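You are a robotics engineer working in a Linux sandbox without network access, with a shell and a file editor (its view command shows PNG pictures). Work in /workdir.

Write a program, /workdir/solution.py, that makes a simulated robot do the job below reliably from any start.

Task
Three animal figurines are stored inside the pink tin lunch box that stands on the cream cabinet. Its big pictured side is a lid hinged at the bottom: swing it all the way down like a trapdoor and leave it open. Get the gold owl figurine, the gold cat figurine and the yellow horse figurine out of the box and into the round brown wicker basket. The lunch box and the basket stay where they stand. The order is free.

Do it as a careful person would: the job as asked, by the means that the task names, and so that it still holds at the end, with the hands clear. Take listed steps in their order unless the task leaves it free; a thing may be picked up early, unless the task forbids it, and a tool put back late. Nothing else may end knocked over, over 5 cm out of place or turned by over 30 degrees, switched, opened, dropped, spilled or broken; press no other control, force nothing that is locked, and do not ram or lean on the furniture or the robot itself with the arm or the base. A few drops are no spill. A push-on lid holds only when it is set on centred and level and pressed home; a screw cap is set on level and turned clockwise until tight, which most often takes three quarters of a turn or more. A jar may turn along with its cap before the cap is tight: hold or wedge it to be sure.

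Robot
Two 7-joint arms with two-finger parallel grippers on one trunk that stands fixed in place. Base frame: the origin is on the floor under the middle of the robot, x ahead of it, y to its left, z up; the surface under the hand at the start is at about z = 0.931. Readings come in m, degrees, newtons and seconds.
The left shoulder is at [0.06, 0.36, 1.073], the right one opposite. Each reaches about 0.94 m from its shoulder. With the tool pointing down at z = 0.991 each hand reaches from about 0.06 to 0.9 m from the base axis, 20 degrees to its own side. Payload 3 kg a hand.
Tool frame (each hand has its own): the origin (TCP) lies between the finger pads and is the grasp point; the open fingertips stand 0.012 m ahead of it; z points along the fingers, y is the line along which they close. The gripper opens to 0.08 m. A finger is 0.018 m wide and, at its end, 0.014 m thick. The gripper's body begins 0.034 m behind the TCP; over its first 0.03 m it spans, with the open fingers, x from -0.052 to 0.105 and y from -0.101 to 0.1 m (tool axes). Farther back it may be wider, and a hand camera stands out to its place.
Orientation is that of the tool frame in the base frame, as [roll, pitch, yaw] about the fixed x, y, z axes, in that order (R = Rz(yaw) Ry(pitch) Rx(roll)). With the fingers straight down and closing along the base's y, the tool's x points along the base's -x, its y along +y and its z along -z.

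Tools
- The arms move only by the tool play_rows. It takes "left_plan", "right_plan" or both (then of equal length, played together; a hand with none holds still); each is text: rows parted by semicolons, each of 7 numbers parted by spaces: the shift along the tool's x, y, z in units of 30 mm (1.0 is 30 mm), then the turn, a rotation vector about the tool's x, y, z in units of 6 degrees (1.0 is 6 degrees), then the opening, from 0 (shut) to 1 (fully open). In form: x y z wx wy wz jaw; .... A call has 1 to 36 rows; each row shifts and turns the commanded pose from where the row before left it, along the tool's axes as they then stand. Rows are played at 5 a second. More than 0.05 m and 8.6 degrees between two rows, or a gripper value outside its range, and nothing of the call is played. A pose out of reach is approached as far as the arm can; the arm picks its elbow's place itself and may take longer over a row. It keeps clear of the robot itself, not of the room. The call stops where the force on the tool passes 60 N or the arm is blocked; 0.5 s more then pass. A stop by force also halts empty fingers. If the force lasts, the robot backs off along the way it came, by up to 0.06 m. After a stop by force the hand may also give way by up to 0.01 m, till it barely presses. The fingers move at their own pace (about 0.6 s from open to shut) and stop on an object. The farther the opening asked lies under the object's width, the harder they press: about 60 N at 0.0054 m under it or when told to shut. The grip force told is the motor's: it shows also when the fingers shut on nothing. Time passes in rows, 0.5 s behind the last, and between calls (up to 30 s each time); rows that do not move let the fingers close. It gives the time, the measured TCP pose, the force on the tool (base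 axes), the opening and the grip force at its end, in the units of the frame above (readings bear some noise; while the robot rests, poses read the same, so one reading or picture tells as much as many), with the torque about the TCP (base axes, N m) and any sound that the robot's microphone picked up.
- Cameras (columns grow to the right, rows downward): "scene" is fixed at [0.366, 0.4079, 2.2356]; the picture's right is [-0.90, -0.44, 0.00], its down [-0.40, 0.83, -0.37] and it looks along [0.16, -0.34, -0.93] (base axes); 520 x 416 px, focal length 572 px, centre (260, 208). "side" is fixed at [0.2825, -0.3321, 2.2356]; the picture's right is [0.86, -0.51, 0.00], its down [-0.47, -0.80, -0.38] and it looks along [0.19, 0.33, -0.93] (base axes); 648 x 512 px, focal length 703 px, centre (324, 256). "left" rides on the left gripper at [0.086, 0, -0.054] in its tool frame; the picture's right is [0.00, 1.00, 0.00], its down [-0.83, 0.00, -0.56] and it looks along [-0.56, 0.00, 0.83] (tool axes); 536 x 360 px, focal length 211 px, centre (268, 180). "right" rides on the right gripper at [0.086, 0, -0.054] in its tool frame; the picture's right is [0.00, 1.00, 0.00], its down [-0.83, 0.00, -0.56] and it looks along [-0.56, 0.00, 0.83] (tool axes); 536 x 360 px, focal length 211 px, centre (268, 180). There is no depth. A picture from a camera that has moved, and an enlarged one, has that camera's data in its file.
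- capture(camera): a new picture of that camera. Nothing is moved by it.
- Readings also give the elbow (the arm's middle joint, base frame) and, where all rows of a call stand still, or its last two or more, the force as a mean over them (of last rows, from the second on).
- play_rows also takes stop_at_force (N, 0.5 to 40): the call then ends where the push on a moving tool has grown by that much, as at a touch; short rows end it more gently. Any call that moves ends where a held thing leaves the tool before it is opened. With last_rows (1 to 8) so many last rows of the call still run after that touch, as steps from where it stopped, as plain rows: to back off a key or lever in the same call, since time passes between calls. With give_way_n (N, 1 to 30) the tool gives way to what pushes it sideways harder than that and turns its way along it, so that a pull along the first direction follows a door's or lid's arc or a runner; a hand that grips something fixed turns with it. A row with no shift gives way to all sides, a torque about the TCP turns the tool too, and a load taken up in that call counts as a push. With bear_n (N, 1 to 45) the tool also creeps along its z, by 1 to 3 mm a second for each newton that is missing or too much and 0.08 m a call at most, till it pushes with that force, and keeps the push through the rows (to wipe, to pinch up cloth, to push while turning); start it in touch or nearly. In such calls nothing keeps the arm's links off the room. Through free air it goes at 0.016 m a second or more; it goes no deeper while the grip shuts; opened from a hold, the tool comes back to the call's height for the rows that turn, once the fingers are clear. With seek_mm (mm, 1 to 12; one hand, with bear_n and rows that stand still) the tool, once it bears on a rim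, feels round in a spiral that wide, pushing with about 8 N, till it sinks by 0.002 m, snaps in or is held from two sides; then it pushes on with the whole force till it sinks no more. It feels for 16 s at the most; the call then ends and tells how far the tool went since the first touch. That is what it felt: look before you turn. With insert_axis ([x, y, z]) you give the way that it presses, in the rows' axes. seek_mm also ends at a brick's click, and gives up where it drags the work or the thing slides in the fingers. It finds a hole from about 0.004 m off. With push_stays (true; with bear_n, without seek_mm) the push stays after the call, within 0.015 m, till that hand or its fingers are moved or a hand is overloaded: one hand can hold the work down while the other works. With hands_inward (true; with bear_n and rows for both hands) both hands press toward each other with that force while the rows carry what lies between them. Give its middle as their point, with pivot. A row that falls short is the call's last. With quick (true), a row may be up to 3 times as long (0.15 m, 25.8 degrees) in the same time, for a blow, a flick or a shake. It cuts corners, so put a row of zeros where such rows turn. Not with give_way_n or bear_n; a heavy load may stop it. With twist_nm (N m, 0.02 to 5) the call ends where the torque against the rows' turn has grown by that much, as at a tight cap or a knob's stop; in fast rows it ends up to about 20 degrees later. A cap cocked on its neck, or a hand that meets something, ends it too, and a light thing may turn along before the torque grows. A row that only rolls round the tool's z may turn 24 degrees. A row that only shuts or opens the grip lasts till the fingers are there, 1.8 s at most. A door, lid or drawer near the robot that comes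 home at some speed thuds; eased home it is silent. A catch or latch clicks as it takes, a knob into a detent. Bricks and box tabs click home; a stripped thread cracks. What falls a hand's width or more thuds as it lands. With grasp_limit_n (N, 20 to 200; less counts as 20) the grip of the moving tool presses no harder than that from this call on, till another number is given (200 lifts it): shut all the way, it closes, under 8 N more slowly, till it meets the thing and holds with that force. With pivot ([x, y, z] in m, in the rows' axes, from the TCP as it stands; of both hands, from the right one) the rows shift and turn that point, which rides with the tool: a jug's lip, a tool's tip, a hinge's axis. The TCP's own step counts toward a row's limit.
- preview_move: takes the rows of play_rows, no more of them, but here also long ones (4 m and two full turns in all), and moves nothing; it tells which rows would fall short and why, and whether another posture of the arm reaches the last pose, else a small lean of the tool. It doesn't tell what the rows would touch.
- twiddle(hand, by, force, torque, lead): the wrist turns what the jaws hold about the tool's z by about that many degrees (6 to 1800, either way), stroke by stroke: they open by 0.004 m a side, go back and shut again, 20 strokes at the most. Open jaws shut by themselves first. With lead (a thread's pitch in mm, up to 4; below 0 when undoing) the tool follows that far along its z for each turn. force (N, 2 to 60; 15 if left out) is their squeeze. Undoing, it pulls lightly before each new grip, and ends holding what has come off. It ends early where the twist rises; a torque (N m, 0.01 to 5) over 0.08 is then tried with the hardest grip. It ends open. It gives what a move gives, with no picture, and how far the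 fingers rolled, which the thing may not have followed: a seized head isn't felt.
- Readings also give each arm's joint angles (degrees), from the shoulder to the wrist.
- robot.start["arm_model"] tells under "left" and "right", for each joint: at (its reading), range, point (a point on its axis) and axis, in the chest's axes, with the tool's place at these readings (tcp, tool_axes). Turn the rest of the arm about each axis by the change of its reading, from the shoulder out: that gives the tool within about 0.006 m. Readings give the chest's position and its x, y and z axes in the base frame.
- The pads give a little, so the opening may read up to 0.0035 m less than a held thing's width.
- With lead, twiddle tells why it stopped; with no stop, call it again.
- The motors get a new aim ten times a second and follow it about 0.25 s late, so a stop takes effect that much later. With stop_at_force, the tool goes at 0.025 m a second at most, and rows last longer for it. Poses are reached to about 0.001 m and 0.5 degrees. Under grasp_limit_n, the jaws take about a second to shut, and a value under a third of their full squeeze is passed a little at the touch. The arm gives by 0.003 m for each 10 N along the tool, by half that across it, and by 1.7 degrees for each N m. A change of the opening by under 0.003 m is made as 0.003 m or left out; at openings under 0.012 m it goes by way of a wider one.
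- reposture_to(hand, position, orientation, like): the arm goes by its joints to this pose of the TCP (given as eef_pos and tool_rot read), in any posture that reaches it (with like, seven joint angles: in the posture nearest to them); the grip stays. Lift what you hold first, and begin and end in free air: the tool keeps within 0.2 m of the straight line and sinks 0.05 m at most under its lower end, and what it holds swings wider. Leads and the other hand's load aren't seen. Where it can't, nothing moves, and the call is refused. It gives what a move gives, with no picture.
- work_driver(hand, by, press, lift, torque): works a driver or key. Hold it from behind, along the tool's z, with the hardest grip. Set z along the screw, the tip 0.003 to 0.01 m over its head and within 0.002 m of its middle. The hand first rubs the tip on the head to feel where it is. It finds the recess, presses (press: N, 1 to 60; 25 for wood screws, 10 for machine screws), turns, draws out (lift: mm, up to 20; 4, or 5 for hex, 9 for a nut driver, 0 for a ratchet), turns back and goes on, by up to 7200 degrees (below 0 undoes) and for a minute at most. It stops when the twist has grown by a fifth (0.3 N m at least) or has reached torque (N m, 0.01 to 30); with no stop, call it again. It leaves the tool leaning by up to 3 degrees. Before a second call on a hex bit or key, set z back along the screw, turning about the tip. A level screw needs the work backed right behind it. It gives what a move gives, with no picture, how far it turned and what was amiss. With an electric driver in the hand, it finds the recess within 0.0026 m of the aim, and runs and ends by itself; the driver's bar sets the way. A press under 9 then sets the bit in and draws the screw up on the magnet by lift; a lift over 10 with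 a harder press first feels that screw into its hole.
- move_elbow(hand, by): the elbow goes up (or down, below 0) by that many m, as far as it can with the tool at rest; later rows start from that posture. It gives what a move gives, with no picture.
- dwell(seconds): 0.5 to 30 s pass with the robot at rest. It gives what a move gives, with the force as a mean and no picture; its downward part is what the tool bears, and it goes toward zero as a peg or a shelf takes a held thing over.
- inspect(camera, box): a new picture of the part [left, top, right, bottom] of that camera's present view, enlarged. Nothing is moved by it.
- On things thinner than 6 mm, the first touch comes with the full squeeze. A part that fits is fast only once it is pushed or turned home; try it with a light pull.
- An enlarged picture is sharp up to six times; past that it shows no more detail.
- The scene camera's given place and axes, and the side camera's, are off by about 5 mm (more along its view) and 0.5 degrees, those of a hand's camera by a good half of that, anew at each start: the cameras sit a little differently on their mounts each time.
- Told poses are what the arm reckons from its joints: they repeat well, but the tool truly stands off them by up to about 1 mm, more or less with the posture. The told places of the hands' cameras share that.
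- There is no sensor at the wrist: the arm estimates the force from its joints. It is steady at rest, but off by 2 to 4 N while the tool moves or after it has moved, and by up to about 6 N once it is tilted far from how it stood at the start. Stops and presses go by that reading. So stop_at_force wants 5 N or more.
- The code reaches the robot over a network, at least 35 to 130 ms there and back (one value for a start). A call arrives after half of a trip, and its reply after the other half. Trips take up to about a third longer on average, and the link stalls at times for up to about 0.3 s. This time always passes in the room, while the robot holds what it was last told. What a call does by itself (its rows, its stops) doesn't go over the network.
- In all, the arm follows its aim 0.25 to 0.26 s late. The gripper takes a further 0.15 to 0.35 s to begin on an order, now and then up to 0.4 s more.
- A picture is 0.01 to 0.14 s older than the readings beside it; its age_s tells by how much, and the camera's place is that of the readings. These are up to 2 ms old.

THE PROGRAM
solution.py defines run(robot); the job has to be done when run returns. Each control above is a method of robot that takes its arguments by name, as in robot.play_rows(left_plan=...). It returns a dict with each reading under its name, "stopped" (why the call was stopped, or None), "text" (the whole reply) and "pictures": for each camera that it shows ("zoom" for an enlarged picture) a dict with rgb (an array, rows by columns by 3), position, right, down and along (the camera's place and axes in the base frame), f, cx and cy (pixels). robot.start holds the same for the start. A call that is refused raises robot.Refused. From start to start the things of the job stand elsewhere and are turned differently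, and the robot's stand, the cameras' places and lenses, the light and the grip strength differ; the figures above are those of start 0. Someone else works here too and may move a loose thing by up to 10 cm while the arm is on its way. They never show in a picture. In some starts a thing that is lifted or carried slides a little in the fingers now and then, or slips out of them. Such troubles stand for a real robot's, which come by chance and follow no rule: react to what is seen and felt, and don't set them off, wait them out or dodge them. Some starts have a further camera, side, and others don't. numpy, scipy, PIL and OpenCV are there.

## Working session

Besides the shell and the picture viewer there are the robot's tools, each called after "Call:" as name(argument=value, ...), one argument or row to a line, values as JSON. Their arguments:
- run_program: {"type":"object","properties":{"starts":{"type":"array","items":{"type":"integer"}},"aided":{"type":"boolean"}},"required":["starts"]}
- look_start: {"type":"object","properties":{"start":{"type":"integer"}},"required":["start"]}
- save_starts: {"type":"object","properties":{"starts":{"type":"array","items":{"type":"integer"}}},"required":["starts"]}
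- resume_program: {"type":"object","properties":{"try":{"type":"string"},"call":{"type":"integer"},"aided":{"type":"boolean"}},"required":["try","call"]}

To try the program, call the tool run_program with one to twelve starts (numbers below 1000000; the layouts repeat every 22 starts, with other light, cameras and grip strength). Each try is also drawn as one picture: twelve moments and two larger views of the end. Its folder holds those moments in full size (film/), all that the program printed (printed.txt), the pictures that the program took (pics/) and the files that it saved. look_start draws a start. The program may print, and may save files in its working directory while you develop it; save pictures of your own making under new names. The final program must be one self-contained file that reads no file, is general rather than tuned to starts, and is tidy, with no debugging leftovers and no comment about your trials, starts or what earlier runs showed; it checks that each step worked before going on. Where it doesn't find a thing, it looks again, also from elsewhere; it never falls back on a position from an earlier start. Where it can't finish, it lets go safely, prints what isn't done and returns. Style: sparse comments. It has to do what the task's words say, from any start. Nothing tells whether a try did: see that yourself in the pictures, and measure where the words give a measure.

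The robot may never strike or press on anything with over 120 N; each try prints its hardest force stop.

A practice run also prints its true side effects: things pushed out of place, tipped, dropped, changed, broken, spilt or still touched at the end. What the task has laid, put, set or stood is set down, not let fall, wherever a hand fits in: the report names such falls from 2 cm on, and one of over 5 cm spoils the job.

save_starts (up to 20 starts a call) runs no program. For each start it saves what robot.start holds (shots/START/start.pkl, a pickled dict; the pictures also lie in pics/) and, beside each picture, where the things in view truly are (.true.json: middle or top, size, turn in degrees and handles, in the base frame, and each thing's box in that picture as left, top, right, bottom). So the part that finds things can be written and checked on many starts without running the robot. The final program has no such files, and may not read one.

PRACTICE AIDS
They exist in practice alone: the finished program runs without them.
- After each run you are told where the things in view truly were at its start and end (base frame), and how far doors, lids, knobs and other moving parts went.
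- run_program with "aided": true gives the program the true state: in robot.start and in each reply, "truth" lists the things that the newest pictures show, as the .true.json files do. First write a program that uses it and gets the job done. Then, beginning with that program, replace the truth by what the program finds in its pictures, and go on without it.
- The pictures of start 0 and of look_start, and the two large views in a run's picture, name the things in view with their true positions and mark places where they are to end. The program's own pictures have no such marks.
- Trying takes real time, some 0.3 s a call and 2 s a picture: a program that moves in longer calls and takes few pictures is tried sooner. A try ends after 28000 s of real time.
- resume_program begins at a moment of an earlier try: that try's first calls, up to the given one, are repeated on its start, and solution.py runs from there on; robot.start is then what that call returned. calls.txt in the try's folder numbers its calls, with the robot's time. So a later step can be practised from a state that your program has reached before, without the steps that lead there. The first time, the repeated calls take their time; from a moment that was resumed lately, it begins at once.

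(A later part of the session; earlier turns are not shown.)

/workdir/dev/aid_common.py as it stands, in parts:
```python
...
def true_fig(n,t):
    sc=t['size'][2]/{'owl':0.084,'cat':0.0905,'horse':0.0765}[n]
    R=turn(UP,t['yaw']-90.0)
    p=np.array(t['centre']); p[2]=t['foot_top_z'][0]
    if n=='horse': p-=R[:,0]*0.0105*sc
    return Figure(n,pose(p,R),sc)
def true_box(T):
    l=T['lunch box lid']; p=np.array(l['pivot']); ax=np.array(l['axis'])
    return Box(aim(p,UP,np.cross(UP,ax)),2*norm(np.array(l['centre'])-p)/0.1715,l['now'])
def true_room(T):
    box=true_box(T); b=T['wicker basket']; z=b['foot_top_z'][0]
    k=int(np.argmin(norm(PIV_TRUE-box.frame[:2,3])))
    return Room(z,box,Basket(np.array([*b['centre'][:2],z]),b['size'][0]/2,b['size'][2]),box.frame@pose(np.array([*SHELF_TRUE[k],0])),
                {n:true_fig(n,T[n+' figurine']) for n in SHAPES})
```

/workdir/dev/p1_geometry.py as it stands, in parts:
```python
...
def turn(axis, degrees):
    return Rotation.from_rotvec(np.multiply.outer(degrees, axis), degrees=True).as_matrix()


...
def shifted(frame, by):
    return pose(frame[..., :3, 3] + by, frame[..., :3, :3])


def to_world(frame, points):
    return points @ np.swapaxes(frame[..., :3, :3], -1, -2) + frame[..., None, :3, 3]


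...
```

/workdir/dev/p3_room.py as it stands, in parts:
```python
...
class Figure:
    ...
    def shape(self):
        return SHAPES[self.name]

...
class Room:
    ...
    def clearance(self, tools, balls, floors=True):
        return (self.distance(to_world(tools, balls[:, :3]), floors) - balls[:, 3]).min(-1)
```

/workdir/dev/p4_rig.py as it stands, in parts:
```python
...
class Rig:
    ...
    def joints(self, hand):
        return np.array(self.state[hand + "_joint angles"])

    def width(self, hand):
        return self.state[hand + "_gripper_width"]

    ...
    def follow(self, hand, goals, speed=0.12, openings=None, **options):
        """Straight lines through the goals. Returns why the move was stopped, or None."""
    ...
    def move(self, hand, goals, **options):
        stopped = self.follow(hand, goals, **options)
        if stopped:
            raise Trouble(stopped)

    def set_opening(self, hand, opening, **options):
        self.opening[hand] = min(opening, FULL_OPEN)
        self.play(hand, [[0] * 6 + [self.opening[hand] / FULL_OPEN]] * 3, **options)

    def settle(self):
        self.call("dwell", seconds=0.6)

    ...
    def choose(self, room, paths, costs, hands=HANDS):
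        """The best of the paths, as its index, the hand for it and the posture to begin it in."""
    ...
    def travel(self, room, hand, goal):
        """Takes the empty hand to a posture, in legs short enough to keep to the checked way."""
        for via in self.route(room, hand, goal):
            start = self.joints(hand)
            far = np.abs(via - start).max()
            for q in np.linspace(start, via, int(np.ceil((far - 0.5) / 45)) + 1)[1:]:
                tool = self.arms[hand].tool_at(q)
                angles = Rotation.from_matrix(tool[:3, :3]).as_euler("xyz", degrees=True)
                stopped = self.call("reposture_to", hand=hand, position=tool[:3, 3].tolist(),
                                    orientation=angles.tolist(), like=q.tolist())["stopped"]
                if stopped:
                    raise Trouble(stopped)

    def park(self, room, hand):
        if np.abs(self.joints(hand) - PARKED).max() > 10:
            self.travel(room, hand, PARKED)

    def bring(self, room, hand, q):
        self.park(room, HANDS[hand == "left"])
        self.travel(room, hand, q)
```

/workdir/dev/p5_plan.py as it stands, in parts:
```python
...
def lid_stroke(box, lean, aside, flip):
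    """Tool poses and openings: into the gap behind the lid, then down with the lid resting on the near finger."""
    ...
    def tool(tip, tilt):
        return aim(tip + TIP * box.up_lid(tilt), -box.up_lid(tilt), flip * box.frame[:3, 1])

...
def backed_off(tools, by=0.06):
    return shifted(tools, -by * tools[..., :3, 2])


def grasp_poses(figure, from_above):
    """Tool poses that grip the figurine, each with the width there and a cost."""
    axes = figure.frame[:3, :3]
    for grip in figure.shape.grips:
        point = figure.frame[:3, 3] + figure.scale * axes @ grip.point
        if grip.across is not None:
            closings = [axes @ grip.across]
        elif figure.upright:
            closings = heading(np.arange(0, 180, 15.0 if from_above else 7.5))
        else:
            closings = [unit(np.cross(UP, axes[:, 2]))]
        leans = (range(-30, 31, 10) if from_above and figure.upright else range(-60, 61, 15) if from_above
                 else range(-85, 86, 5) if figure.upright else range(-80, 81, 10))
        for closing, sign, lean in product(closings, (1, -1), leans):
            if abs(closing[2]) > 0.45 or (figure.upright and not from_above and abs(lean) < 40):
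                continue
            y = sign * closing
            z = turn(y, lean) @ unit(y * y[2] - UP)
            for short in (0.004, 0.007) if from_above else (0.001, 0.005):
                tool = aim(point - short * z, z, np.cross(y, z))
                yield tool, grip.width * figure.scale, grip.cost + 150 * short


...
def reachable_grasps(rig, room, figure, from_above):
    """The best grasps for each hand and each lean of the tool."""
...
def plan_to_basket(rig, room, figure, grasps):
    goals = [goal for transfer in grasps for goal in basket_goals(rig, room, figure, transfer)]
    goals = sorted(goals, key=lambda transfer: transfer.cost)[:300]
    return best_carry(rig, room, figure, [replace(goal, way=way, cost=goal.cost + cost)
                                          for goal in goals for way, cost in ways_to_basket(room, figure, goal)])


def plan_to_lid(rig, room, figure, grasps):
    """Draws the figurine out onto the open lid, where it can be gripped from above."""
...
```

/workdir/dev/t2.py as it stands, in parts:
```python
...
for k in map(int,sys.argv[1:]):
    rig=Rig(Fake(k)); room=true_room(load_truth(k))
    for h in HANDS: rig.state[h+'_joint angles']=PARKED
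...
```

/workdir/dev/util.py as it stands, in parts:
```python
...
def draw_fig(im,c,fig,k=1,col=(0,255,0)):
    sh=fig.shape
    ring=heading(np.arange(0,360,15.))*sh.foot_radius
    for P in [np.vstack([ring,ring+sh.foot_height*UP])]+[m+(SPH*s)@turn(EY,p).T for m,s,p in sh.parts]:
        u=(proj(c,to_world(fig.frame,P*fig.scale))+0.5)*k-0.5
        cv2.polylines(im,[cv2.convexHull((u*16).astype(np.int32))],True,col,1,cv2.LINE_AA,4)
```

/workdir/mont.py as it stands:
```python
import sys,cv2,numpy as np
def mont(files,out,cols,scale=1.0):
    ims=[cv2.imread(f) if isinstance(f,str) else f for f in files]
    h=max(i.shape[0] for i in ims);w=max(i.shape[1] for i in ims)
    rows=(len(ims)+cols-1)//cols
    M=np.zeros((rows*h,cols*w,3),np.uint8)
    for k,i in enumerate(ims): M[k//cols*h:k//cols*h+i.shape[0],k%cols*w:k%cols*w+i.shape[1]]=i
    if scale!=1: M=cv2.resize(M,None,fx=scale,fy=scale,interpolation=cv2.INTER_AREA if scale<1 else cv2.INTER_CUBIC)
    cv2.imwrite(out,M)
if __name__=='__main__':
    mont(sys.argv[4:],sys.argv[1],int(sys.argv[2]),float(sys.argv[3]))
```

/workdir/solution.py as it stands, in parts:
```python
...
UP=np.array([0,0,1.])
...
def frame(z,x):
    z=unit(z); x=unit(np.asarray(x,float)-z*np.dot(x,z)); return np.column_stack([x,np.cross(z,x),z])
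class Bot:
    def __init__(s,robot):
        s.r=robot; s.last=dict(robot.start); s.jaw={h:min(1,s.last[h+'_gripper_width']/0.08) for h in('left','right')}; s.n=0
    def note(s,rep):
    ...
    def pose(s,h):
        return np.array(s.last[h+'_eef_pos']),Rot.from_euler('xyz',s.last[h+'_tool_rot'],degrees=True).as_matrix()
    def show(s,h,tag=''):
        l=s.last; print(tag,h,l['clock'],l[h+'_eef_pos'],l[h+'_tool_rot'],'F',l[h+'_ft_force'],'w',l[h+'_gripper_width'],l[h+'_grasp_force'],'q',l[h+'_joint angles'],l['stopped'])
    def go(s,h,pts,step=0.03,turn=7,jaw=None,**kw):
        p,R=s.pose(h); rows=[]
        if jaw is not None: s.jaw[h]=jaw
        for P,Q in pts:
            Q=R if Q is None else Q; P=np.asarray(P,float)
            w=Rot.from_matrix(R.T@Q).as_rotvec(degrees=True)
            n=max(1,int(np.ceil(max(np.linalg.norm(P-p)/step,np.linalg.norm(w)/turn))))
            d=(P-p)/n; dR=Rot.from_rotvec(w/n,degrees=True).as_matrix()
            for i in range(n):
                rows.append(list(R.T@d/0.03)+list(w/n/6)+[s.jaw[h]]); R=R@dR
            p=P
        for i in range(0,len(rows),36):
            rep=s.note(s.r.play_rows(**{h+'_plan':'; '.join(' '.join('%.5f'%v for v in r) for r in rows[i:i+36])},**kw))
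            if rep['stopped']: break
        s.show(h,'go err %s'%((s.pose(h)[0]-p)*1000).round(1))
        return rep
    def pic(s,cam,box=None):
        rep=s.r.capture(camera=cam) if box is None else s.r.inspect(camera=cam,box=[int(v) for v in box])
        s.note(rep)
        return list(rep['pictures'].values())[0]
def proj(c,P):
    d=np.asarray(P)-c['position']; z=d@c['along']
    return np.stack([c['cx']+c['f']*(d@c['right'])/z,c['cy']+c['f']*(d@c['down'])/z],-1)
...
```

```bash
cd /workdir/dev; export OMP_NUM_THREADS=1; sed -i 's/^PARKED = .*/PARKED = np.array([-20.0, -63, 0, 143, 0, 100, -20])/' p1_geometry.py; sed -i 's/room=true_room(load_truth(k))$/room=true_room(load_truth(k)); room.box.angle=88.2/' t2.py; (python3 t2.py 0 1 2 3 4 5 6 7 8 9 10 > /tmp/a.txt 2>&1 & python3 t2.py 11 12 13 14 15 16 17 18 19 20 21 > /tmp/b.txt 2>&1; wait); cat /tmp/a.txt /tmp/b.txt | sed 's/  */ /g'
```

```text
0 h l c2.1 tilt 50 xz-0.8 yaw -0 h0.069 play10 fall0 q[ 65 20 -50 129 10 -10 12] 0.6s | l c0.9 tilt 10 xz-0.2 yaw -0 h0.077 play10 fall0 1.4s
0 c l c2.0 tilt 50 xz-0.8 yaw -13 h0.070 play4 fall0 q[ 37 16 -17 126 7 -11 0] 1.3s | l c0.9 tilt 10 xz-0.2 yaw -28 h0.081 play10 fall0 5.3s
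0 o l c3.0 tilt 50 xz-0.8 yaw 17 h0.068 play3 fall0 q[ 84 45 -71 121 66 6 -14] 1.2s | l c1.6 tilt 0 xz+0.0 yaw -58 h0.079 play10 fall0 4.5s
1 h l c2.4 tilt 50 xz-0.8 yaw 0 h0.067 play10 fall0 q[ 77 25 -48 119 82 -6 -51] 0.6s | l c0.9 tilt 10 xz-0.2 yaw 0 h0.076 play10 fall0 1.8s
1 c r c2.3 tilt 50 xz-0.8 yaw -16 h0.069 play4 fall0 q[ 67 35 -31 90 -42 45 93] 1.3s | r c1.1 tilt 20 xz-0.3 yaw 66 h0.080 play10 fall0 4.6s
1 o r c3.0 tilt 50 xz-0.8 yaw 21 h0.069 play4 fall0 q[ 32 39 12 81 -67 27 76] 1.0s | l c0.9 tilt 10 xz-0.2 yaw -39 h0.077 play10 fall0 4.7s
2 h l c2.0 tilt 50 xz-0.8 yaw -0 h0.069 play10 fall0 q[-59 -53 91 141 94 13 -34] 0.5s | l c0.9 tilt 0 xz+0.0 yaw -0 h0.077 play10 fall0 2.2s
2 c r c2.0 tilt 50 xz-0.8 yaw -19 h0.070 play4 fall0 q[ 97 33 -55 106 -32 36 91] 1.4s | l c1.1 tilt 0 xz+0.0 yaw -34 h0.081 play10 fall0 5.1s
2 o l c2.4 tilt 50 xz-0.8 yaw 18 h0.071 play4 fall0 q[-57 -39 79 151 -2 2 56] 1.1s | l c1.6 tilt 0 xz+0.0 yaw -49 h0.080 play10 fall0 8.2s
3 h r c1.1 tilt 45 xz-0.7 yaw -1 h0.063 play10 fall0 q[ 66 37 -19 82 -38 40 78] 0.6s | r c1.4 tilt 20 xz-0.3 yaw -1 h0.074 play10 fall0 1.2s
3 c r c1.8 tilt 45 xz-0.7 yaw -16 h0.066 play6 fall0 q[ 57 33 -9 84 -47 53 92] 1.3s | r c1.6 tilt 20 xz+0.3 yaw -31 h0.078 play10 fall0 2.2s
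3 o l c2.6 tilt 50 xz-0.8 yaw 29 h0.067 play6 fall0 q[-71 -38 84 144 -3 6 57] 1.1s | r c3.0 tilt 30 xz+0.5 yaw -1 h0.075 play10 fall3 2.0s
4 h l c1.9 tilt 45 xz-0.7 yaw 1 h0.067 play10 fall0 q[ 41 28 -19 101 -36 12 55] 0.5s | r c1.0 tilt 10 xz-0.2 yaw 1 h0.078 play10 fall0 1.2s
4 c l c1.3 tilt 50 xz-0.8 yaw -18 h0.071 play6 fall0 q[ 30 31 -7 100 -34 -1 38] 1.4s | r c1.5 tilt 20 xz-0.3 yaw 50 h0.083 play10 fall0 2.5s
4 o l c2.4 tilt 50 xz-0.8 yaw 20 h0.069 play4 fall0 q[ 11 27 15 98 -75 35 95] 1.1s | r c1.8 tilt 0 xz+0.0 yaw 65 h0.081 play10 fall0 4.2s
5 h r c2.1 tilt 50 xz-0.8 yaw 0 h0.068 play10 fall0 q[-55 -46 99 125 6 18 59] 0.5s | r c0.9 tilt 10 xz-0.2 yaw 0 h0.076 play10 fall0 1.5s
5 c r c2.6 tilt 50 xz-0.8 yaw -18 h0.069 play3 fall0 q[-54 -44 97 124 -7 33 80] 1.2s | r c1.3 tilt 10 xz-0.2 yaw 64 h0.080 play10 fall0 4.7s
5 o l c4.3 tilt 50 xz-0.8 yaw 19 h0.069 play2 fall0 q[-48 -53 87 148 51 11 17] 1.0s | l c1.7 tilt 10 xz-0.2 yaw -41 h0.078 play10 fall0 6.1s
6 h l c2.3 tilt 50 xz-0.8 yaw -1 h0.068 play10 fall0 q[-62 -25 94 147 17 -11 19] 0.5s | l c0.9 tilt 0 xz-0.0 yaw -1 h0.077 play10 fall0 1.8s
6 c r c1.9 tilt 50 xz-0.8 yaw -19 h0.069 play4 fall0 q[-71 -41 109 113 -15 34 84] 1.3s | l c0.8 tilt 10 xz-0.2 yaw -42 h0.080 play10 fall0 5.2s
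6 o l c3.1 tilt 50 xz-0.8 yaw 18 h0.070 play3 fall0 q[-60 -29 79 143 -44 4 86] 1.1s | l c3.4 tilt 0 xz+0.0 yaw -27 h0.082 play10 fall3 3.4s
7 h l c2.9 tilt 45 xz-0.7 yaw 0 h0.066 play10 fall0 q[ 33 35 -18 93 -18 10 35] 0.4s | r c1.0 tilt 10 xz-0.2 yaw 0 h0.074 play10 fall0 0.9s
7 c l c2.5 tilt 50 xz-0.8 yaw -18 h0.069 play6 fall0 q[24 36 -1 94 3 0 -2] 1.3s | r c1.5 tilt 20 xz-0.3 yaw 64 h0.077 play10 fall0 3.0s
7 o l c3.5 tilt 50 xz-0.8 yaw 19 h0.067 play4 fall0 q[ 52 41 -43 94 -19 13 58] 0.9s | r c2.0 tilt 20 xz+0.3 yaw -11 h0.076 play10 fall0 3.8s
8 h l c2.8 tilt 45 xz-0.7 yaw -1 h0.064 play10 fall0 q[ 50 12 -49 130 -44 -4 54] 0.4s | r c1.1 tilt 10 xz-0.2 yaw -1 h0.076 play10 fall0 0.8s
8 c l c2.4 tilt 50 xz-0.8 yaw -12 h0.069 play4 fall0 q[ 42 13 -30 133 -1 -14 9] 1.2s | r c1.5 tilt 30 xz-0.5 yaw 55 h0.079 play10 fall0 1.8s
8 o l c2.6 tilt 50 xz-0.8 yaw 18 h0.069 play4 fall0 q[ 80 32 -72 133 32 -4 12] 0.9s | r c2.0 tilt 30 xz+0.5 yaw 10 h0.077 play10 fall3 1.7s
9 h l c2.0 tilt 50 xz-0.8 yaw -0 h0.069 play10 fall0 q[-100 -28 122 125 9 -6 23] 0.5s | r c1.0 tilt 0 xz+0.0 yaw -0 h0.078 play10 fall0 1.5s
9 c l c2.5 tilt 50 xz-0.8 yaw -13 h0.073 play4 fall0 q[ 63 23 -36 121 12 -8 7] 1.3s | r c1.9 tilt 20 xz-0.3 yaw 62 h0.082 play10 fall0 4.7s
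9 o r c4.1 tilt 50 xz-0.8 yaw 17 h0.071 play3 fall0 q[ 16 41 32 82 -80 33 78] 1.0s | r c1.9 tilt 0 xz+0.0 yaw 62 h0.080 play10 fall0 6.3s
10 h r c2.4 tilt 80 xz+1.0 yaw -0 h0.063 play10 fall0 q[ 53 32 8 100 -107 63 -48] 0.5s | r c1.9 tilt 10 xz-0.2 yaw -0 h0.077 play10 fall0 1.0s
10 c l c3.3 tilt 50 xz-0.8 yaw -17 h0.069 play3 fall0 q[-55 -43 83 141 111 20 -73] 1.3s | r c2.6 tilt 20 xz+0.3 yaw -32 h0.080 play10 fall0 2.2s
10 o r c4.7 tilt 50 xz-0.8 yaw 20 h0.068 play2 fall0 q[ 46 32 7 90 -68 27 82] 1.1s | r c3.5 tilt 30 xz+0.5 yaw -17 h0.078 play10 fall6 2.4s
11 h l c2.4 tilt 50 xz-0.8 yaw -0 h0.067 play10 fall0 q[ 32 32 -23 104 -12 -2 27] 0.4s | l c1.3 tilt 20 xz-0.3 yaw -0 h0.075 play10 fall0 1.0s
11 c l c2.2 tilt 50 xz-0.8 yaw -21 h0.068 play4 fall0 q[ 2 33 16 100 -2 -2 -9] 1.3s | r c1.5 tilt 30 xz-0.5 yaw 47 h0.079 play10 fall0 2.5s
11 o l c2.9 tilt 50 xz-0.8 yaw 24 h0.069 play4 fall0 q[ 32 32 -27 96 -48 18 78] 1.0s | l c1.1 tilt 20 xz-0.3 yaw -28 h0.077 play10 fall0 3.1s
12 h l c2.6 tilt 80 xz+1.0 yaw 0 h0.063 play10 fall0 q[ 30 24 -5 110 -144 38 -24] 0.6s | r c1.8 tilt 10 xz-0.2 yaw 0 h0.078 play10 fall0 1.0s
12 c l c2.3 tilt 50 xz-0.8 yaw -19 h0.068 play4 fall0 q[ 43 28 -14 106 42 -3 -31] 1.5s | r c2.1 tilt 20 xz-0.3 yaw -12 h0.082 play10 fall0 2.3s
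12 o l c3.6 tilt 50 xz-0.8 yaw 26 h0.068 play4 fall0 q[ 13 23 11 102 -73 38 98] 1.2s | r c3.9 tilt 30 xz+0.5 yaw -27 h0.076 play10 fall9 2.6s
13 h l c2.5 tilt 50 xz-0.8 yaw -0 h0.067 play10 fall0 q[-88 -23 90 139 -45 -13 67] 0.6s | l c0.9 tilt 0 xz-0.0 yaw -0 h0.076 play10 fall0 1.6s
13 c l c2.2 tilt 50 xz-0.8 yaw -14 h0.068 play4 fall0 q[ 82 19 -59 122 108 -3 -84] 1.4s | l c1.8 tilt 0 xz+0.0 yaw -36 h0.080 play10 fall0 5.8s
13 o l c2.8 tilt 50 xz-0.8 yaw 24 h0.069 play4 fall0 q[-82 -35 90 139 -6 3 55] 1.1s | l c2.3 tilt 0 xz+0.0 yaw -51 h0.078 play10 fall0 7.5s
14 h l c1.9 tilt 50 xz-0.8 yaw 0 h0.069 play10 fall0 q[ 48 27 -33 108 -47 1 66] 0.5s | l c1.0 tilt 10 xz-0.2 yaw 0 h0.078 play10 fall0 1.6s
14 c l c1.9 tilt 50 xz-0.8 yaw -17 h0.071 play4 fall0 q[ 27 28 -5 106 -29 -4 31] 1.3s | l c1.9 tilt 10 xz-0.2 yaw -55 h0.082 play10 fall0 6.4s
14 o l c3.3 tilt 50 xz-0.8 yaw 20 h0.072 play3 fall0 q[ 57 29 -44 107 -43 14 79] 1.1s | l c2.2 tilt 20 xz-0.3 yaw -55 h0.080 play10 fall0 9.0s
15 h l c2.1 tilt 45 xz-0.7 yaw 0 h0.065 play10 fall0 q[-70 -25 97 140 21 -2 16] 0.5s | l c0.9 tilt 0 xz-0.0 yaw 0 h0.077 play10 fall0 2.2s
15 c r c1.9 tilt 50 xz-0.8 yaw -15 h0.069 play4 fall0 q[-77 -40 113 110 -17 27 79] 1.3s | l c2.0 tilt 0 xz+0.0 yaw -60 h0.081 play10 fall0 6.2s
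15 o l c2.4 tilt 50 xz-0.8 yaw 15 h0.070 play4 fall0 q[-68 -30 83 142 -38 1 78] 1.1s | l c1.5 tilt 0 xz+0.0 yaw -60 h0.079 play10 fall0 6.6s
16 h r c2.3 tilt 80 xz+1.0 yaw 1 h0.065 play10 fall0 q[ 43 30 7 104 -115 57 -44] 0.5s | l c0.9 tilt 10 xz-0.2 yaw 1 h0.076 play10 fall0 1.7s
16 c r c2.3 tilt 50 xz-0.8 yaw -14 h0.072 play4 fall0 q[-84 -41 117 106 -17 28 77] 1.4s | r c1.0 tilt 0 xz+0.0 yaw 61 h0.080 play10 fall0 5.3s
16 o l c3.3 tilt 50 xz-0.8 yaw 23 h0.069 play3 fall0 q[-76 -38 95 134 -5 7 60] 1.1s | r c1.5 tilt 0 xz+0.0 yaw 76 h0.078 play10 fall0 3.7s
17 h l c2.8 tilt 80 xz+1.0 yaw -0 h0.062 play10 fall0 q[ 28 22 -7 112 -143 39 -23] 0.5s | r c1.0 tilt 0 xz+0.0 yaw -0 h0.074 play10 fall0 1.1s
17 c l c2.7 tilt 50 xz-0.8 yaw -16 h0.069 play4 fall0 q[ 44 26 -21 111 15 -5 -2] 1.5s | r c1.2 tilt 10 xz-0.2 yaw 44 h0.077 play10 fall0 2.9s
17 o l c5.0 tilt 50 xz-0.8 yaw 21 h0.067 play2 fall0 q[ 9 20 9 106 -74 33 97] 1.1s | r c2.6 tilt 20 xz+0.3 yaw -31 h0.078 play10 fall3 2.6s
18 h l c2.1 tilt 50 xz-0.8 yaw -0 h0.069 play10 fall0 q[ 71 20 -55 119 122 -5 -97] 0.3s | l c0.9 tilt 0 xz-0.0 yaw -0 h0.078 play10 fall0 1.3s
18 c l c3.9 tilt 50 xz-0.8 yaw -17 h0.071 play3 fall0 q[-20 11 36 136 17 -17 -21] 1.3s | l c1.5 tilt 0 xz+0.0 yaw -32 h0.083 play10 fall0 4.6s
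18 o l c4.6 tilt 50 xz-0.8 yaw 20 h0.072 play2 fall0 q[-97 -31 106 136 35 -5 10] 0.8s | l c1.6 tilt 0 xz+0.0 yaw -47 h0.080 play10 fall0 5.8s
19 h r c2.0 tilt 50 xz-0.8 yaw 0 h0.069 play10 fall0 q[-110 -35 110 118 -21 14 72] 0.4s | r c0.9 tilt 10 xz+0.2 yaw 0 h0.077 play10 fall0 1.1s
19 c r c2.3 tilt 50 xz-0.8 yaw -14 h0.073 play4 fall0 q[-102 -42 101 121 -9 23 72] 1.1s | r c0.9 tilt 10 xz+0.2 yaw 83 h0.081 play10 fall0 2.9s
19 o r c3.4 tilt 50 xz-0.8 yaw 23 h0.070 play3 fall0 q[ 61 36 -55 114 33 0 5] 0.9s | r c4.2 tilt 10 xz-0.2 yaw 68 h0.079 play10 fall6 2.8s
20 h r c2.6 tilt 50 xz-0.8 yaw 0 h0.067 play10 fall0 q[ 68 36 -27 88 -43 32 83] 0.5s | l c0.9 tilt 10 xz-0.2 yaw 0 h0.076 play10 fall0 1.7s
20 c l c2.8 tilt 50 xz-0.8 yaw -15 h0.069 play3 fall0 q[-86 -23 113 123 106 3 -81] 1.4s | r c1.0 tilt 20 xz-0.3 yaw 75 h0.079 play10 fall0 4.6s
20 o l c4.0 tilt 50 xz-0.8 yaw 15 h0.069 play2 fall0 q[-79 -31 97 141 29 -5 16] 1.2s | l c0.8 tilt 10 xz-0.2 yaw -30 h0.078 play10 fall0 5.2s
21 h r c2.1 tilt 75 xz+1.0 yaw -0 h0.068 play10 fall0 q[ 38 29 4 102 -110 49 -48] 0.5s | l c0.9 tilt 10 xz-0.2 yaw -0 h0.078 play10 fall0 1.5s
21 c r c3.7 tilt 50 xz-0.8 yaw -10 h0.073 play3 fall0 q[-94 -39 120 106 -19 21 73] 1.3s | r c1.0 tilt 20 xz-0.3 yaw 65 h0.082 play10 fall0 4.5s
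21 o l c4.9 tilt 80 xz+1.0 yaw 20 h0.069 play2 fall0 q[ 14 20 18 120 -122 59 -38] 1.1s | l c0.9 tilt 10 xz-0.2 yaw -70 h0.080 play10 fall0 5.3s
```

```bash
cd /workdir; cat >> dev/p5_plan.py <<'E'
def viewpoints(mount, target, bearings, elevations, distances, rolls):
    """Tool poses that turn the hand's camera on the target, a little away from the fingers."""
    tools = []
    for bearing, elevation, distance, roll in product(bearings, elevations, distances, rolls):
        away = turn(UP, bearing) @ turn(EY, -elevation)
        camera = aim(target + distance * away[:, 0], -away[:, 0], turn(away[:, 0], roll) @ -away[:, 1])
        tools.append(camera @ pose(np.zeros(3), turn(EX, -8)) @ np.linalg.inv(mount))
    return np.array(tools)


E
cat > dev/aid_job.py <<'E'
import pickle,time
np.set_printoptions(precision=4, suppress=True, linewidth=200)
class DevRig(Rig):
    T={}
    def call(s,control,**kw):
        t0=s.state['clock']
        try: rep=super().call(control,**kw)
        except Trouble as e: print('   !!',e); raise
        for t in rep.get('truth',[]): s.T[t['name']]=t
        if control in('play_rows','reposture_to'):
            h=kw.get('hand') or ('left' if 'left_plan' in kw else 'right')
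            extra={k:v for k,v in rep.items() if not k.startswith(('left','right','chest')) and k not in('stopped','text','clock','truth','pictures')}
            print('   ',control[:4],h[0],rep['clock'],rep[h+'_eef_pos'],'F',rep[h+'_ft_force'],'w',rep[h+'_gripper_width'],'q',s.joints(h).round().astype(int),
                  'dq',(s.joints(h)-kw['like']).round().astype(int) if 'like' in kw else '','gap %.3f'%s.clearance(s.room,h,s.joints(h)[None],False)[0] if hasattr(s,'room') else '',rep['stopped'] or '',extra or '')
        return rep
def proj(c,P):
    d=np.asarray(P)-c['position']; z=d@c['along']
    return np.stack([c['cx']+c['f']*(d@c['right'])/z,c['cy']+c['f']*(d@c['down'])/z],-1)
def run(robot):
    rig=DevRig(robot); rig.T.update({t['name']:t for t in robot.start['truth']}); room=rig.room=true_room(rig.T); data=[]
    cp=lambda c:aim(c['position'],c['along'],c['right'])
    mount={h:np.linalg.inv(rig.tool(h))@cp(robot.start['pictures'][h]) for h in HANDS}
    def snap(label,cam,target=None,radius=0):
        c=dict(robot.start['pictures'][cam]); H,W=c['rgb'].shape[:2]
        if cam in HANDS:
            F=rig.tool(cam)@mount[cam]; c.update(position=F[:3,3],right=F[:3,0],down=F[:3,1],along=F[:3,2])
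        box=[0,0,W,H]
        if target is not None:
            u=proj(c,target); r=c['f']*radius/max((target-c['position'])@c['along'],0.02)
            box=[int(max(0,u[0]-r)),int(max(0,u[1]-r)),int(min(W,u[0]+r)),int(min(H,u[1]+r))]
        try: p=dict(rig.call('inspect',camera=cam,box=box)['pictures']['zoom'])
        except Trouble: return
        p['rgb']=cv2.imencode('.png',p['rgb'])[1]
        data.append(dict(label=label,cam=cam,pic=p,truth=dict(rig.T),tools={h:rig.tool(h) for h in HANDS},q={h:rig.joints(h) for h in HANDS},w={h:rig.width(h) for h in HANDS}))
    def view(label,target,radius,bear,elev,dist,rolls,hands=HANDS):
        yaw=np.degrees(np.arctan2(*room.box.frame[1::-1,0]))
        tools=viewpoints(mount['left'],target,yaw+np.array(bear),elev,dist,rolls)
        tools=tools[room.clearance(tools,HAND_OUTLINE)>0.03]
        _,h,q=rig.choose(room,tools[:,None],0,hands); rig.bring(room,h,q); rig.settle(); snap(label,h,target,radius); return h
    def boxmid(): return to_world(room.box.frame,np.array([[0.02,0,0.09]]))[0]
    def transfer(t,name,label):
        h=t.hand; f=room.figures[name]; print(label,name,h,'planned q',t.posture.round(),t.lifted_posture.round(),'w',t.width,t.opening,'fall',t.fall)
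        rig.bring(room,h,t.posture); rig.move(h,[t.ready]); rig.settle()
        snap(label+'_ready_'+name,h,f.middle,0.08); snap(label+'_readyfull_'+name,h)
        rig.set_opening(h,t.opening)
        rig.move(h,[backed_off(t.grasp,0.035)],speed=0.06); rig.follow(h,[t.grasp],speed=0.025,stop_at_force=7)
        rig.set_opening(h,0,grasp_limit_n=40)
        rig.move(h,t.way[:1],speed=0.06); rig.move(h,t.way[1:],speed=0.06 if label=='out' else 0.12)
        if label=='in':
            rig.settle(); snap('over_'+name,h); snap('over_'+name,'scene',room.basket.foot,0.2); rig.move(h,[shifted(t.goal,0.03*UP)],speed=0.08)
        rig.follow(h,[shifted(t.goal,-0.002*UP)],speed=0.012,stop_at_force=6)
        rig.set_opening(h,t.width+0.012)
        here=rig.tool(h); rig.move(h,[backed_off(here,0.05),shifted(backed_off(here,0.05),0.05*UP)],speed=0.08); rig.set_opening(h,0.08)
        room.figures[name]=replace(f,frame=t.goal@np.linalg.inv(t.grasp)@f.frame)
        snap(label+'_done_'+name,h); snap(label+'_done_'+name,'scene',room.figures[name].middle,0.15)
        tt=rig.T[name+' figurine']; print('  expected',room.figures[name].frame[:3,3],'true',true_fig(name,tt).frame[:3,3],tt['yaw'],tt['tilt'])
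        if label=='out': room.figures[name]=replace(true_fig(name,tt),scale=f.scale)
    try:
        for c in('scene',*HANDS): snap('start',c)
        snap('start_box','scene',boxmid(),0.17)
        opts=list(product((10,18,25),(0.04,-0.04,0.075,-0.075),(1,-1))); strokes=[lid_stroke(room.box,*o) for o in opts]
        paths=np.array([s[0] for s in strokes])[:,[0,2,5,9,13,17,21,25,28]]; bare=replace(room,with_lid=False)
        gap=bare.clearance(paths,PALM)[:,:-2].min(1)
        i,h,q=rig.choose(bare,paths,np.array([0.04*o[0] for o in opts])+5*np.maximum(1-gap/0.015,0)**2); print('lid',opts[i],h,q.round(),gap[i])
        for b in((215,205,195),(145,155,165)): view('shut',boxmid(),0.16,b,(45,55),(0.33,),(0,),[h]); snap('shutfull',h)
        snap('shut','scene',boxmid(),0.17)
        rig.bring(room,h,q); P,O=strokes[i]; rig.move(h,P[:1]); rig.settle(); snap('gap',h)
        rig.set_opening(h,O[0]); rig.move(h,P[1:2],speed=0.06); rig.follow(h,P[2:3],speed=0.015,stop_at_force=6)
        rig.move(h,P[3:],speed=0.05,openings=O[3:])
        out=shifted(P[-1],-0.02*room.box.frame[:3,0]); rig.move(h,[out],speed=0.012); rig.move(h,[shifted(out,0.12*UP)])
        snap('opened',h); snap('opened','scene',room.box.frame[:3,3],0.22); print('LID',rig.T['lunch box lid']); room.box=true_box(rig.T)
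        inside=to_world(room.box.frame,np.array([[0.02,0,0.05]]))[0]
        for b in((205,195),(155,165,172)): h=view('inside',inside,0.11,b,(22,30),(0.25,0.29),(0,)); snap('insidefull',h)
        for b in((180,200,160),): h=view('basket',room.basket.foot+0.05*UP,0.13,b,(60,70),(0.28,),(0,)); snap('basket','scene',room.basket.foot,0.15)
        for n in SHAPES:
            f=room.figures[n]=true_fig(n,rig.T[n+' figurine'])
            transfer(plan_to_lid(rig,room,f,reachable_grasps(rig,room,f,False)),n,'out')
            f=room.figures[n]
            if SIDE_VIEWS:
                for b in((270,),(180,)): view('side_'+n,f.middle+0.008*UP,0.055,b,(15,),(0.2,),(0,))
            transfer(plan_to_basket(rig,room,f,reachable_grasps(rig,room,f,True)),n,'in')
        for h in HANDS: rig.park(room,h)
        snap('end','scene'); snap('end_basket','scene',room.basket.foot,0.12)
    finally:
        pickle.dump(data,open('data.pkl','wb'))
SIDE_VIEWS=False
E
cat dev/p[0-9]*.py dev/aid_common.py dev/aid_job.py > solution.py; echo SIDE_VIEWS=True >> solution.py
```

```text
(no output)
```

Call:
run_program(
  starts=[3],
  aided=true,
)

```text
start 3: the program crashed; ended at 38 s after 37 calls; force stops 0; side effects: none; picture: runs/005_start3/film.png
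truly, at the start (base frame, m): lunch box lid middle [0.623, 0.225, 1.031], turned to 7.2 degrees (shut 0.0, open 90.0); owl figurine middle [0.658, 0.29, 0.982], turned -90.0 degrees; wicker basket middle [0.823, -0.026, 0.986], turned -151.0 degrees; horse figurine middle [0.659, 0.225, 0.978], turned -90.0 degrees; cat figurine middle [0.659, 0.16, 0.985], turned -90.0 degrees; paperback book middle [0.542, 0.577, 1.071], turned 0.0 degrees; paperback book middle [0.546, 0.6, 1.071], turned 0.0 degrees; lunch box middle [0.68, 0.225, 1.045], turned -90.0 degrees; paperback book middle [0.545, 0.624, 1.071], turned 0.0 degrees; paperback book middle [0.539, 0.647, 1.071], turned 0.0 degrees; paperback book middle [0.542, 0.672, 1.071], turned 0.0 degrees
truly, at the end (base frame, m): lunch box lid middle [0.548, 0.223, 0.946], turned to 88.2 degrees (shut 0.0, open 90.0); owl figurine middle [0.66, 0.29, 0.982], turned -89.0 degrees; wicker basket middle [0.823, -0.026, 0.986], turned -151.0 degrees; horse figurine middle [0.66, 0.225, 0.978], turned -89.0 degrees; cat figurine middle [0.662, 0.16, 0.985], turned -89.0 degrees; lunch box middle [0.682, 0.226, 1.045], turned -89.0 degrees; paperback book middle [0.542, 0.577, 1.071], turned 0.0 degrees; paperback book middle [0.546, 0.6, 1.071], turned 0.0 degrees; paperback book middle [0.545, 0.624, 1.071], turned 0.0 degrees; paperback book middle [0.539, 0.647, 1.071], turned 0.0 degrees; paperback book middle [0.542, 0.672, 1.071], turned 0.0 degrees
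truly, parts that move: lunch box lid turns from 0 (shut) to 90 (open) degrees: 7.2 at the start, 7.2 to 88.2 on the way, 88.2 at the end
  1  0 -1] gap 0.064  
    repo l 13.5 [0.5973, 0.1488, 1.1784] F [0.7, 2.4, 0.7] w 0.0801 q [ 13  -3   9 109  -4  65 -66] dq [-6  0  5  0  0  0  0] gap 0.064  
    play l 14.2 [0.597, 0.1504, 1.1776] F [1.0, 2.1, 0.3] w 0.0801 q [ 13  -3   9 109  -4  65 -66] dq  gap 0.064  
    play l 17.2 [0.597, 0.1506, 1.1777] F [0.6, 2.9, 1.3] w 0.0218 q [ 13  -3   9 109  -4  65 -66] dq  gap 0.064  
    play l 18.6 [0.6047, 0.1495, 1.1366] F [-1.5, 0.8, 3.1] w 0.0218 q [ 13  -1   9 113  -4  59 -65] dq  gap 0.064  
    play l 20.5 [0.6083, 0.149, 1.1158] F [0.2, 0.5, 1.5] w 0.0218 q [ 13   0   9 114  -5  56 -65] dq  gap 0.064  
    play l 26.5 [0.4937, 0.1489, 0.9864] F [-0.4, -0.5, 2.6] w 0.0792 q [ -4 -12  26 153 -57   9 -12] dq  gap 0.064  
    play l 28.7 [0.4754, 0.148, 0.9851] F [0.9, 2.7, -0.3] w 0.0792 q [ -3 -14  26 156 -55  10 -12] dq  gap 0.064  
    play l 30.4 [0.4752, 0.1484, 1.106] F [0.2, 0.3, 0.6] w 0.0792 q [ 19 -28  10 152 -26  28 -40] dq  gap 0.064  
LID {'name': 'lunch box lid', 'centre': [0.548, 0.223, 0.946], 'handles': [[0.469, 0.222, 0.942]], 'moves': 'turns', 'axis': [0.02, -1.0, 0.0], 'pivot': [0.636, 0.225, 0.944], 'now': 88.2, 'shut_open': [0.0, 90.0]}
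    repo l 32.4 [0.4959, 0.1684, 1.129] F [-0.8, -0.6, 1.8] w 0.0792 q [  6 -29  20 148 -19  32   4] dq [ 1  0 -1  0 -1  0  1] gap 0.064  
    repo l 34.2 [0.5133, 0.1842, 1.1416] F [-2.3, -1.1, -0.7] w 0.0792 q [ -8 -30  32 144 -10  36  46] dq [ 0  0 -1  0  0  0  0] gap 0.064  
    repo l 37.1 [0.5426, 0.2391, 1.1219] F [-0.3, 0.2, 1.1] w 0.0792 q [  5 -24   9 149  -1  22   9] dq [-1  0  1  0  1  0 -1] gap 0.064  
Traceback (most recent call last):
  File "solution.py", line 878, in run
    for b in((180,200,160),): h=view('basket',room.basket.foot+0.05*UP,0.13,b,(60,70),(0.28,),(0,)); snap('basket','scene',room.basket.foot,0.15)
                                ~~~~^^^^^^^^^^^^^^^^^^^^^^^^^^^^^^^^^^^^^^^^^^^^^^^^^^^^^^^^^^^^^^^
  File "solution.py", line 843, in view
    _,h,q=rig.choose(room,tools[:,None],0,hands); rig.bring(room,h,q); rig.settle(); snap(label,h,target,radius); return h
          ~~~~~~~~~~^^^^^^^^^^^^^^^^^^^^^^^^^^^^
  File "solution.py", line 497, in choose
    raise Trouble("no clear posture reaches there")
<run_path>.Trouble: no clear posture reaches there
```

```bash
cd /workdir; sed -i "s/for b in((180,200,160),): h=view('basket',room.basket.foot+0.05\*UP,0.13,b,(60,70),(0.28,),(0,))/for b in((180,200,220),): h=view('basket',room.basket.foot+0.05*UP,0.13,b,(52,60),(0.3,0.34),(0,180))/; s/for b in((270,),(180,)): view('side_'+n,f.middle+0.008\*UP,0.055,b,(15,),(0.2,),(0,))/for b in((265,255),(180,185)): view('side_'+n,f.middle+0.008*UP,0.055,b,(20,25),(0.2,0.23),(0,))/" dev/aid_job.py; cat dev/p[0-9]*.py dev/aid_common.py dev/aid_job.py > solution.py; echo SIDE_VIEWS=True >> solution.py
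```

```text
(no output)
```

Call:
run_program(
  starts=[3],
  aided=true,
)

```text
start 3: the program ran to its end; ended at 295 s after 218 calls; force stops 0; side effects: none; picture: runs/006_start3/film.png
truly, at the start (base frame, m): lunch box lid middle [0.623, 0.225, 1.031], turned to 7.2 degrees (shut 0.0, open 90.0); owl figurine middle [0.658, 0.29, 0.982], turned -90.0 degrees; wicker basket middle [0.823, -0.026, 0.986], turned -151.0 degrees; horse figurine middle [0.659, 0.225, 0.978], turned -90.0 degrees; cat figurine middle [0.659, 0.16, 0.985], turned -90.0 degrees; paperback book middle [0.542, 0.577, 1.071], turned 0.0 degrees; paperback book middle [0.546, 0.6, 1.071], turned 0.0 degrees; lunch box middle [0.68, 0.225, 1.045], turned -90.0 degrees; paperback book middle [0.545, 0.624, 1.071], turned 0.0 degrees; paperback book middle [0.539, 0.647, 1.071], turned 0.0 degrees; paperback book middle [0.542, 0.672, 1.071], turned 0.0 degrees
truly, at the end (base frame, m): lunch box lid middle [0.548, 0.224, 0.946], turned to 88.2 degrees (shut 0.0, open 90.0); owl figurine middle [0.837, -0.003, 0.984], turned -1.0 degrees; wicker basket middle [0.823, -0.026, 0.986], turned -151.0 degrees; horse figurine middle [0.828, -0.053, 0.98], turned -91.0 degrees; cat figurine middle [0.791, -0.019, 0.987], turned -74.0 degrees; paperback book middle [0.542, 0.577, 1.071], turned 0.0 degrees; paperback book middle [0.546, 0.6, 1.071], turned 0.0 degrees; paperback book middle [0.545, 0.624, 1.071], turned 0.0 degrees; paperback book middle [0.539, 0.647, 1.071], turned 0.0 degrees; paperback book middle [0.542, 0.672, 1.071], turned 0.0 degrees; paperback book middle [0.54, 0.695, 1.071], turned 0.0 degrees; paperback book middle [0.542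, 0.72, 1.071], turned 0.0 degrees
truly, parts that move: lunch box lid turns from 0 (shut) to 90 (open) degrees: 7.2 at the start, 7.2 to 88.2 on the way, 88.2 at the end
 86  -3  66 -95] dq [0 0 0 0 0 0 0] gap 0.049  
    play r 259.4 [0.4804, 0.1945, 1.0687] F [0.0, -1.0, 0.1] w 0.0794 q [-82 -36 129  86  -3  66 -94] dq  gap 0.048  
    play r 262.3 [0.4805, 0.1944, 1.0686] F [0.0, -1.1, 0.0] w 0.0526 q [-82 -36 129  86  -3  66 -94] dq  gap 0.048  
    play r 263.5 [0.492, 0.1875, 1.0461] F [-1.4, -1.1, -0.4] w 0.0526 q [-83 -38 129  88  -2  63 -95] dq  gap 0.064  
    play r 265.4 [0.5069, 0.1791, 1.0158] F [-2.3, -0.4, -1.1] w 0.0526 q [-84 -40 130  90  -1  59 -95] dq  gap 0.064  
    play r 267.5 [0.5069, 0.1791, 1.0159] F [-2.2, -0.4, -1.1] w 0.0323 q [-84 -40 130  90  -1  59 -95] dq  gap 0.064  
    play r 269.9 [0.5079, 0.1779, 1.119] F [-1.8, -0.3, -1.4] w 0.0323 q [ -83  -36  126   81   -1   71 -100] dq  gap 0.052  
    play r 275.1 [0.837, -0.0001, 1.1188] F [-0.7, 0.8, -1.0] w 0.031 q [   0   62   59   43  -41   64 -196] dq  gap 0.064  
    play r 277.9 [0.8368, -0.0013, 1.0423] F [-0.8, -0.5, -1.3] w 0.031 q [  -6   63   58   56  -42   52 -194] dq  gap 0.064  
    play r 281.6 [0.836, -0.0029, 1.016] F [-1.5, -2.6, 0.5] w 0.031 q [  -6   64   56   59  -43   50 -194] dq  gap 0.064 stopped in row 14 (right hand): the force on the tool changed by as much as was asked; the commanded pose now lies on the row's line, as far along as the tool got {'stopped in row 14 (right hand)': "the force on the tool changed by as much as was asked; the commanded pose now lies on the row's line, as far along as the tool got"}
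    play r 283.1 [0.8361, -0.0028, 1.0161] F [-0.6, -1.5, -0.2] w 0.044 q [  -6   64   56   58  -43   50 -193] dq  gap 0.064  
    play r 285.3 [0.8205, -0.0221, 1.1093] F [-0.2, -1.4, -0.9] w 0.044 q [ -10   55   60   60  -39   57 -194] dq  gap 0.064  
    play r 286.8 [0.8207, -0.0216, 1.1098] F [-0.4, -1.0, -0.8] w 0.0801 q [ -10   55   60   60  -39   57 -194] dq  gap 0.064  
  expected [0.839  0.0017 0.946 ] true [ 0.837 -0.003  0.944] -1.0 0
    repo r 288.9 [0.7323, -0.1117, 1.1702] F [0.3, -2.3, 0.6] w 0.0801 q [ -12   25   44   81  -29   67 -151] dq [ 1  0 -1  0  1  0  0] gap 0.064  
    repo r 290.9 [0.6132, -0.2727, 1.2309] F [-0.1, -1.1, -0.1] w 0.0801 q [ -20   -4   34  102  -19   78 -107] dq [-5  0  4  0  0  0  0] gap 0.064  
    repo r 292.6 [0.4327, -0.4003, 1.2686] F [0.7, -1.1, 1.2] w 0.0801 q [-19 -34  16 123  -9  89 -64] dq [-2 -1  1  0  1  0 -1] gap 0.064  
    repo r 294.4 [0.2551, -0.4311, 1.2309] F [0.9, -0.2, -0.1] w 0.0801 q [-19 -63   0 143   0 100 -19] dq [1 0 0 0 0 0 1] gap 0.064
```

```bash
cd /workdir
cat >> dev/aid_common.py <<'E'
E
sed -i '1a import builtins\n_log=open("log.txt","w")\ndef print(*a): builtins.print(*a,file=_log,flush=True)' dev/aid_job.py
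cat >> dev/util.py <<'E'
def load_data(run):
    D=pickle.load(open(glob.glob(f'/workdir/runs/{run}*/data.pkl')[0] if not os.path.exists(run) else run,'rb'))
    for d in D: d['pic']['rgb']=cv2.imdecode(d['pic']['rgb'],1); d['pic']['camera']=d['cam']
    return D
E
grep -E "^(out|in|lid|  exp)|stopped" runs/006_start3/printed.txt | cut -c1-170; grep -o "w 0.0[0-5][0-9]*" runs/006_start3/printed.txt | uniq | tr '\n' ' '; ls runs/006_start3; cd dev; python3 -c "
from util import *
D=load_data('006'); ims=[]
for d in D:
  if d['label'].startswith('side_'):
    n=d['label'][5:]; c=d['pic']; im=cv2.resize(c['rgb'][...,::-1],None,fx=1.5,fy=1.5); draw_fig(im,c,true_fig(n,d['truth'][n+' figurine']),1.5); ims.append(im[::-1,::-1][:,240:560])
mont(ims,'../v/a.png',6)
"
```

```text
lid (10, -0.075, 1) left [ 19.  -3.   4. 109.  -4.  65. -66.] 0.01725367556841042
out horse right planned q [ 62.  36. -14.  82. -42.  40.  79.] [ 58.  43. -13.  74. -40.  39.  76.] w 0.009542483660130718 0.02954248366013072 fall 0.0
    play r 68.8 [0.4854, 0.1768, 1.0097] F [-1.4, -0.7, 0.4] w 0.0106 q [ 72  20 -17 110 -56  38  99] dq  gap 0.064 stopped in row 6 (right hand): the force on the tool c
  expected [0.5083 0.1775 0.9501] true [0.511 0.177 0.949] -90.0 2
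in horse right planned q [-71. -30. 118. 101.  13.  52.  47.] [-76. -34. 122. 101.  16.  48.  44.] w 0.009542483660130718 0.02954248366013072 fall 0
  expected [ 0.839  -0.0537  0.946 ] true [ 0.838  -0.0532  0.944 ] -91.0 0
out cat right planned q [ 27.  37.  33.  82. -70.  66.  99.] [ 27.  42.  31.  77. -72.  63.  97.] w 0.027558011049723757 0.03955801104972376 fall 0.0
  expected [0.5083 0.1775 0.9501] true [0.508 0.176 0.949] -69.0 2
in cat right planned q [-78. -32. 124.  93.   9.  59.  63.] [-82. -35. 126.  95.  11.  55.  61.] w 0.027558011049723757 0.04755801104972376 fall 0
  expected [ 0.7929 -0.0151  0.946 ] true [ 0.791 -0.019  0.944] -74.0 0
out owl left planned q [-72. -38.  84. 143.  -3.   6.  57.] [-87. -37.  96. 138.  -5.   2.  57.] w 0.03238095238095238 0.04438095238095238 fall 0.0
    play l 229.4 [0.5044, 0.1759, 1.0136] F [-1.9, 2.0, 1.5] w 0.0319 q [-44 -48  80 154   4  15  66] dq  gap 0.064 stopped in row 6 (left hand): the force on the tool ch
  expected [0.5083 0.1775 0.9501] true [0.511 0.177 0.949] -88.0 2
in owl right planned q [-82. -36. 129.  86.  -3.  66. -95.] [-84. -38. 130.  89.  -1.  60. -96.] w 0.03238095238095238 0.052380952380952375 fall 0
    play r 281.6 [0.836, -0.0029, 1.016] F [-1.5, -2.6, 0.5] w 0.031 q [  -6   64   56   59  -43   50 -194] dq  gap 0.064 stopped in row 14 (right hand): the force on the
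  expected [0.839  0.0017 0.946 ] true [ 0.837 -0.003  0.944] -1.0 0
w 0.0218 w 0.009542483660130718 w 0.0293 w 0.0106 w 0.0216 w 0.009542483660130718 w 0.0297 w 0.0103 w 0.0101 w 0.0211 w 0.027558011049723757 w 0.04 w 0.0266 w 0.0396 w 0.027558011049723757 w 0.0477 w 0.0293 w 0.0286 w 0.0396 w 0.03238095238095238 w 0.0442 w 0.0319 w 0.044 w 0.03238095238095238 w 0.0526 w 0.0323 w 0.031 w 0.044 calls.txt
data.pkl
film
film.png
pics
printed.txt
solution.py
```

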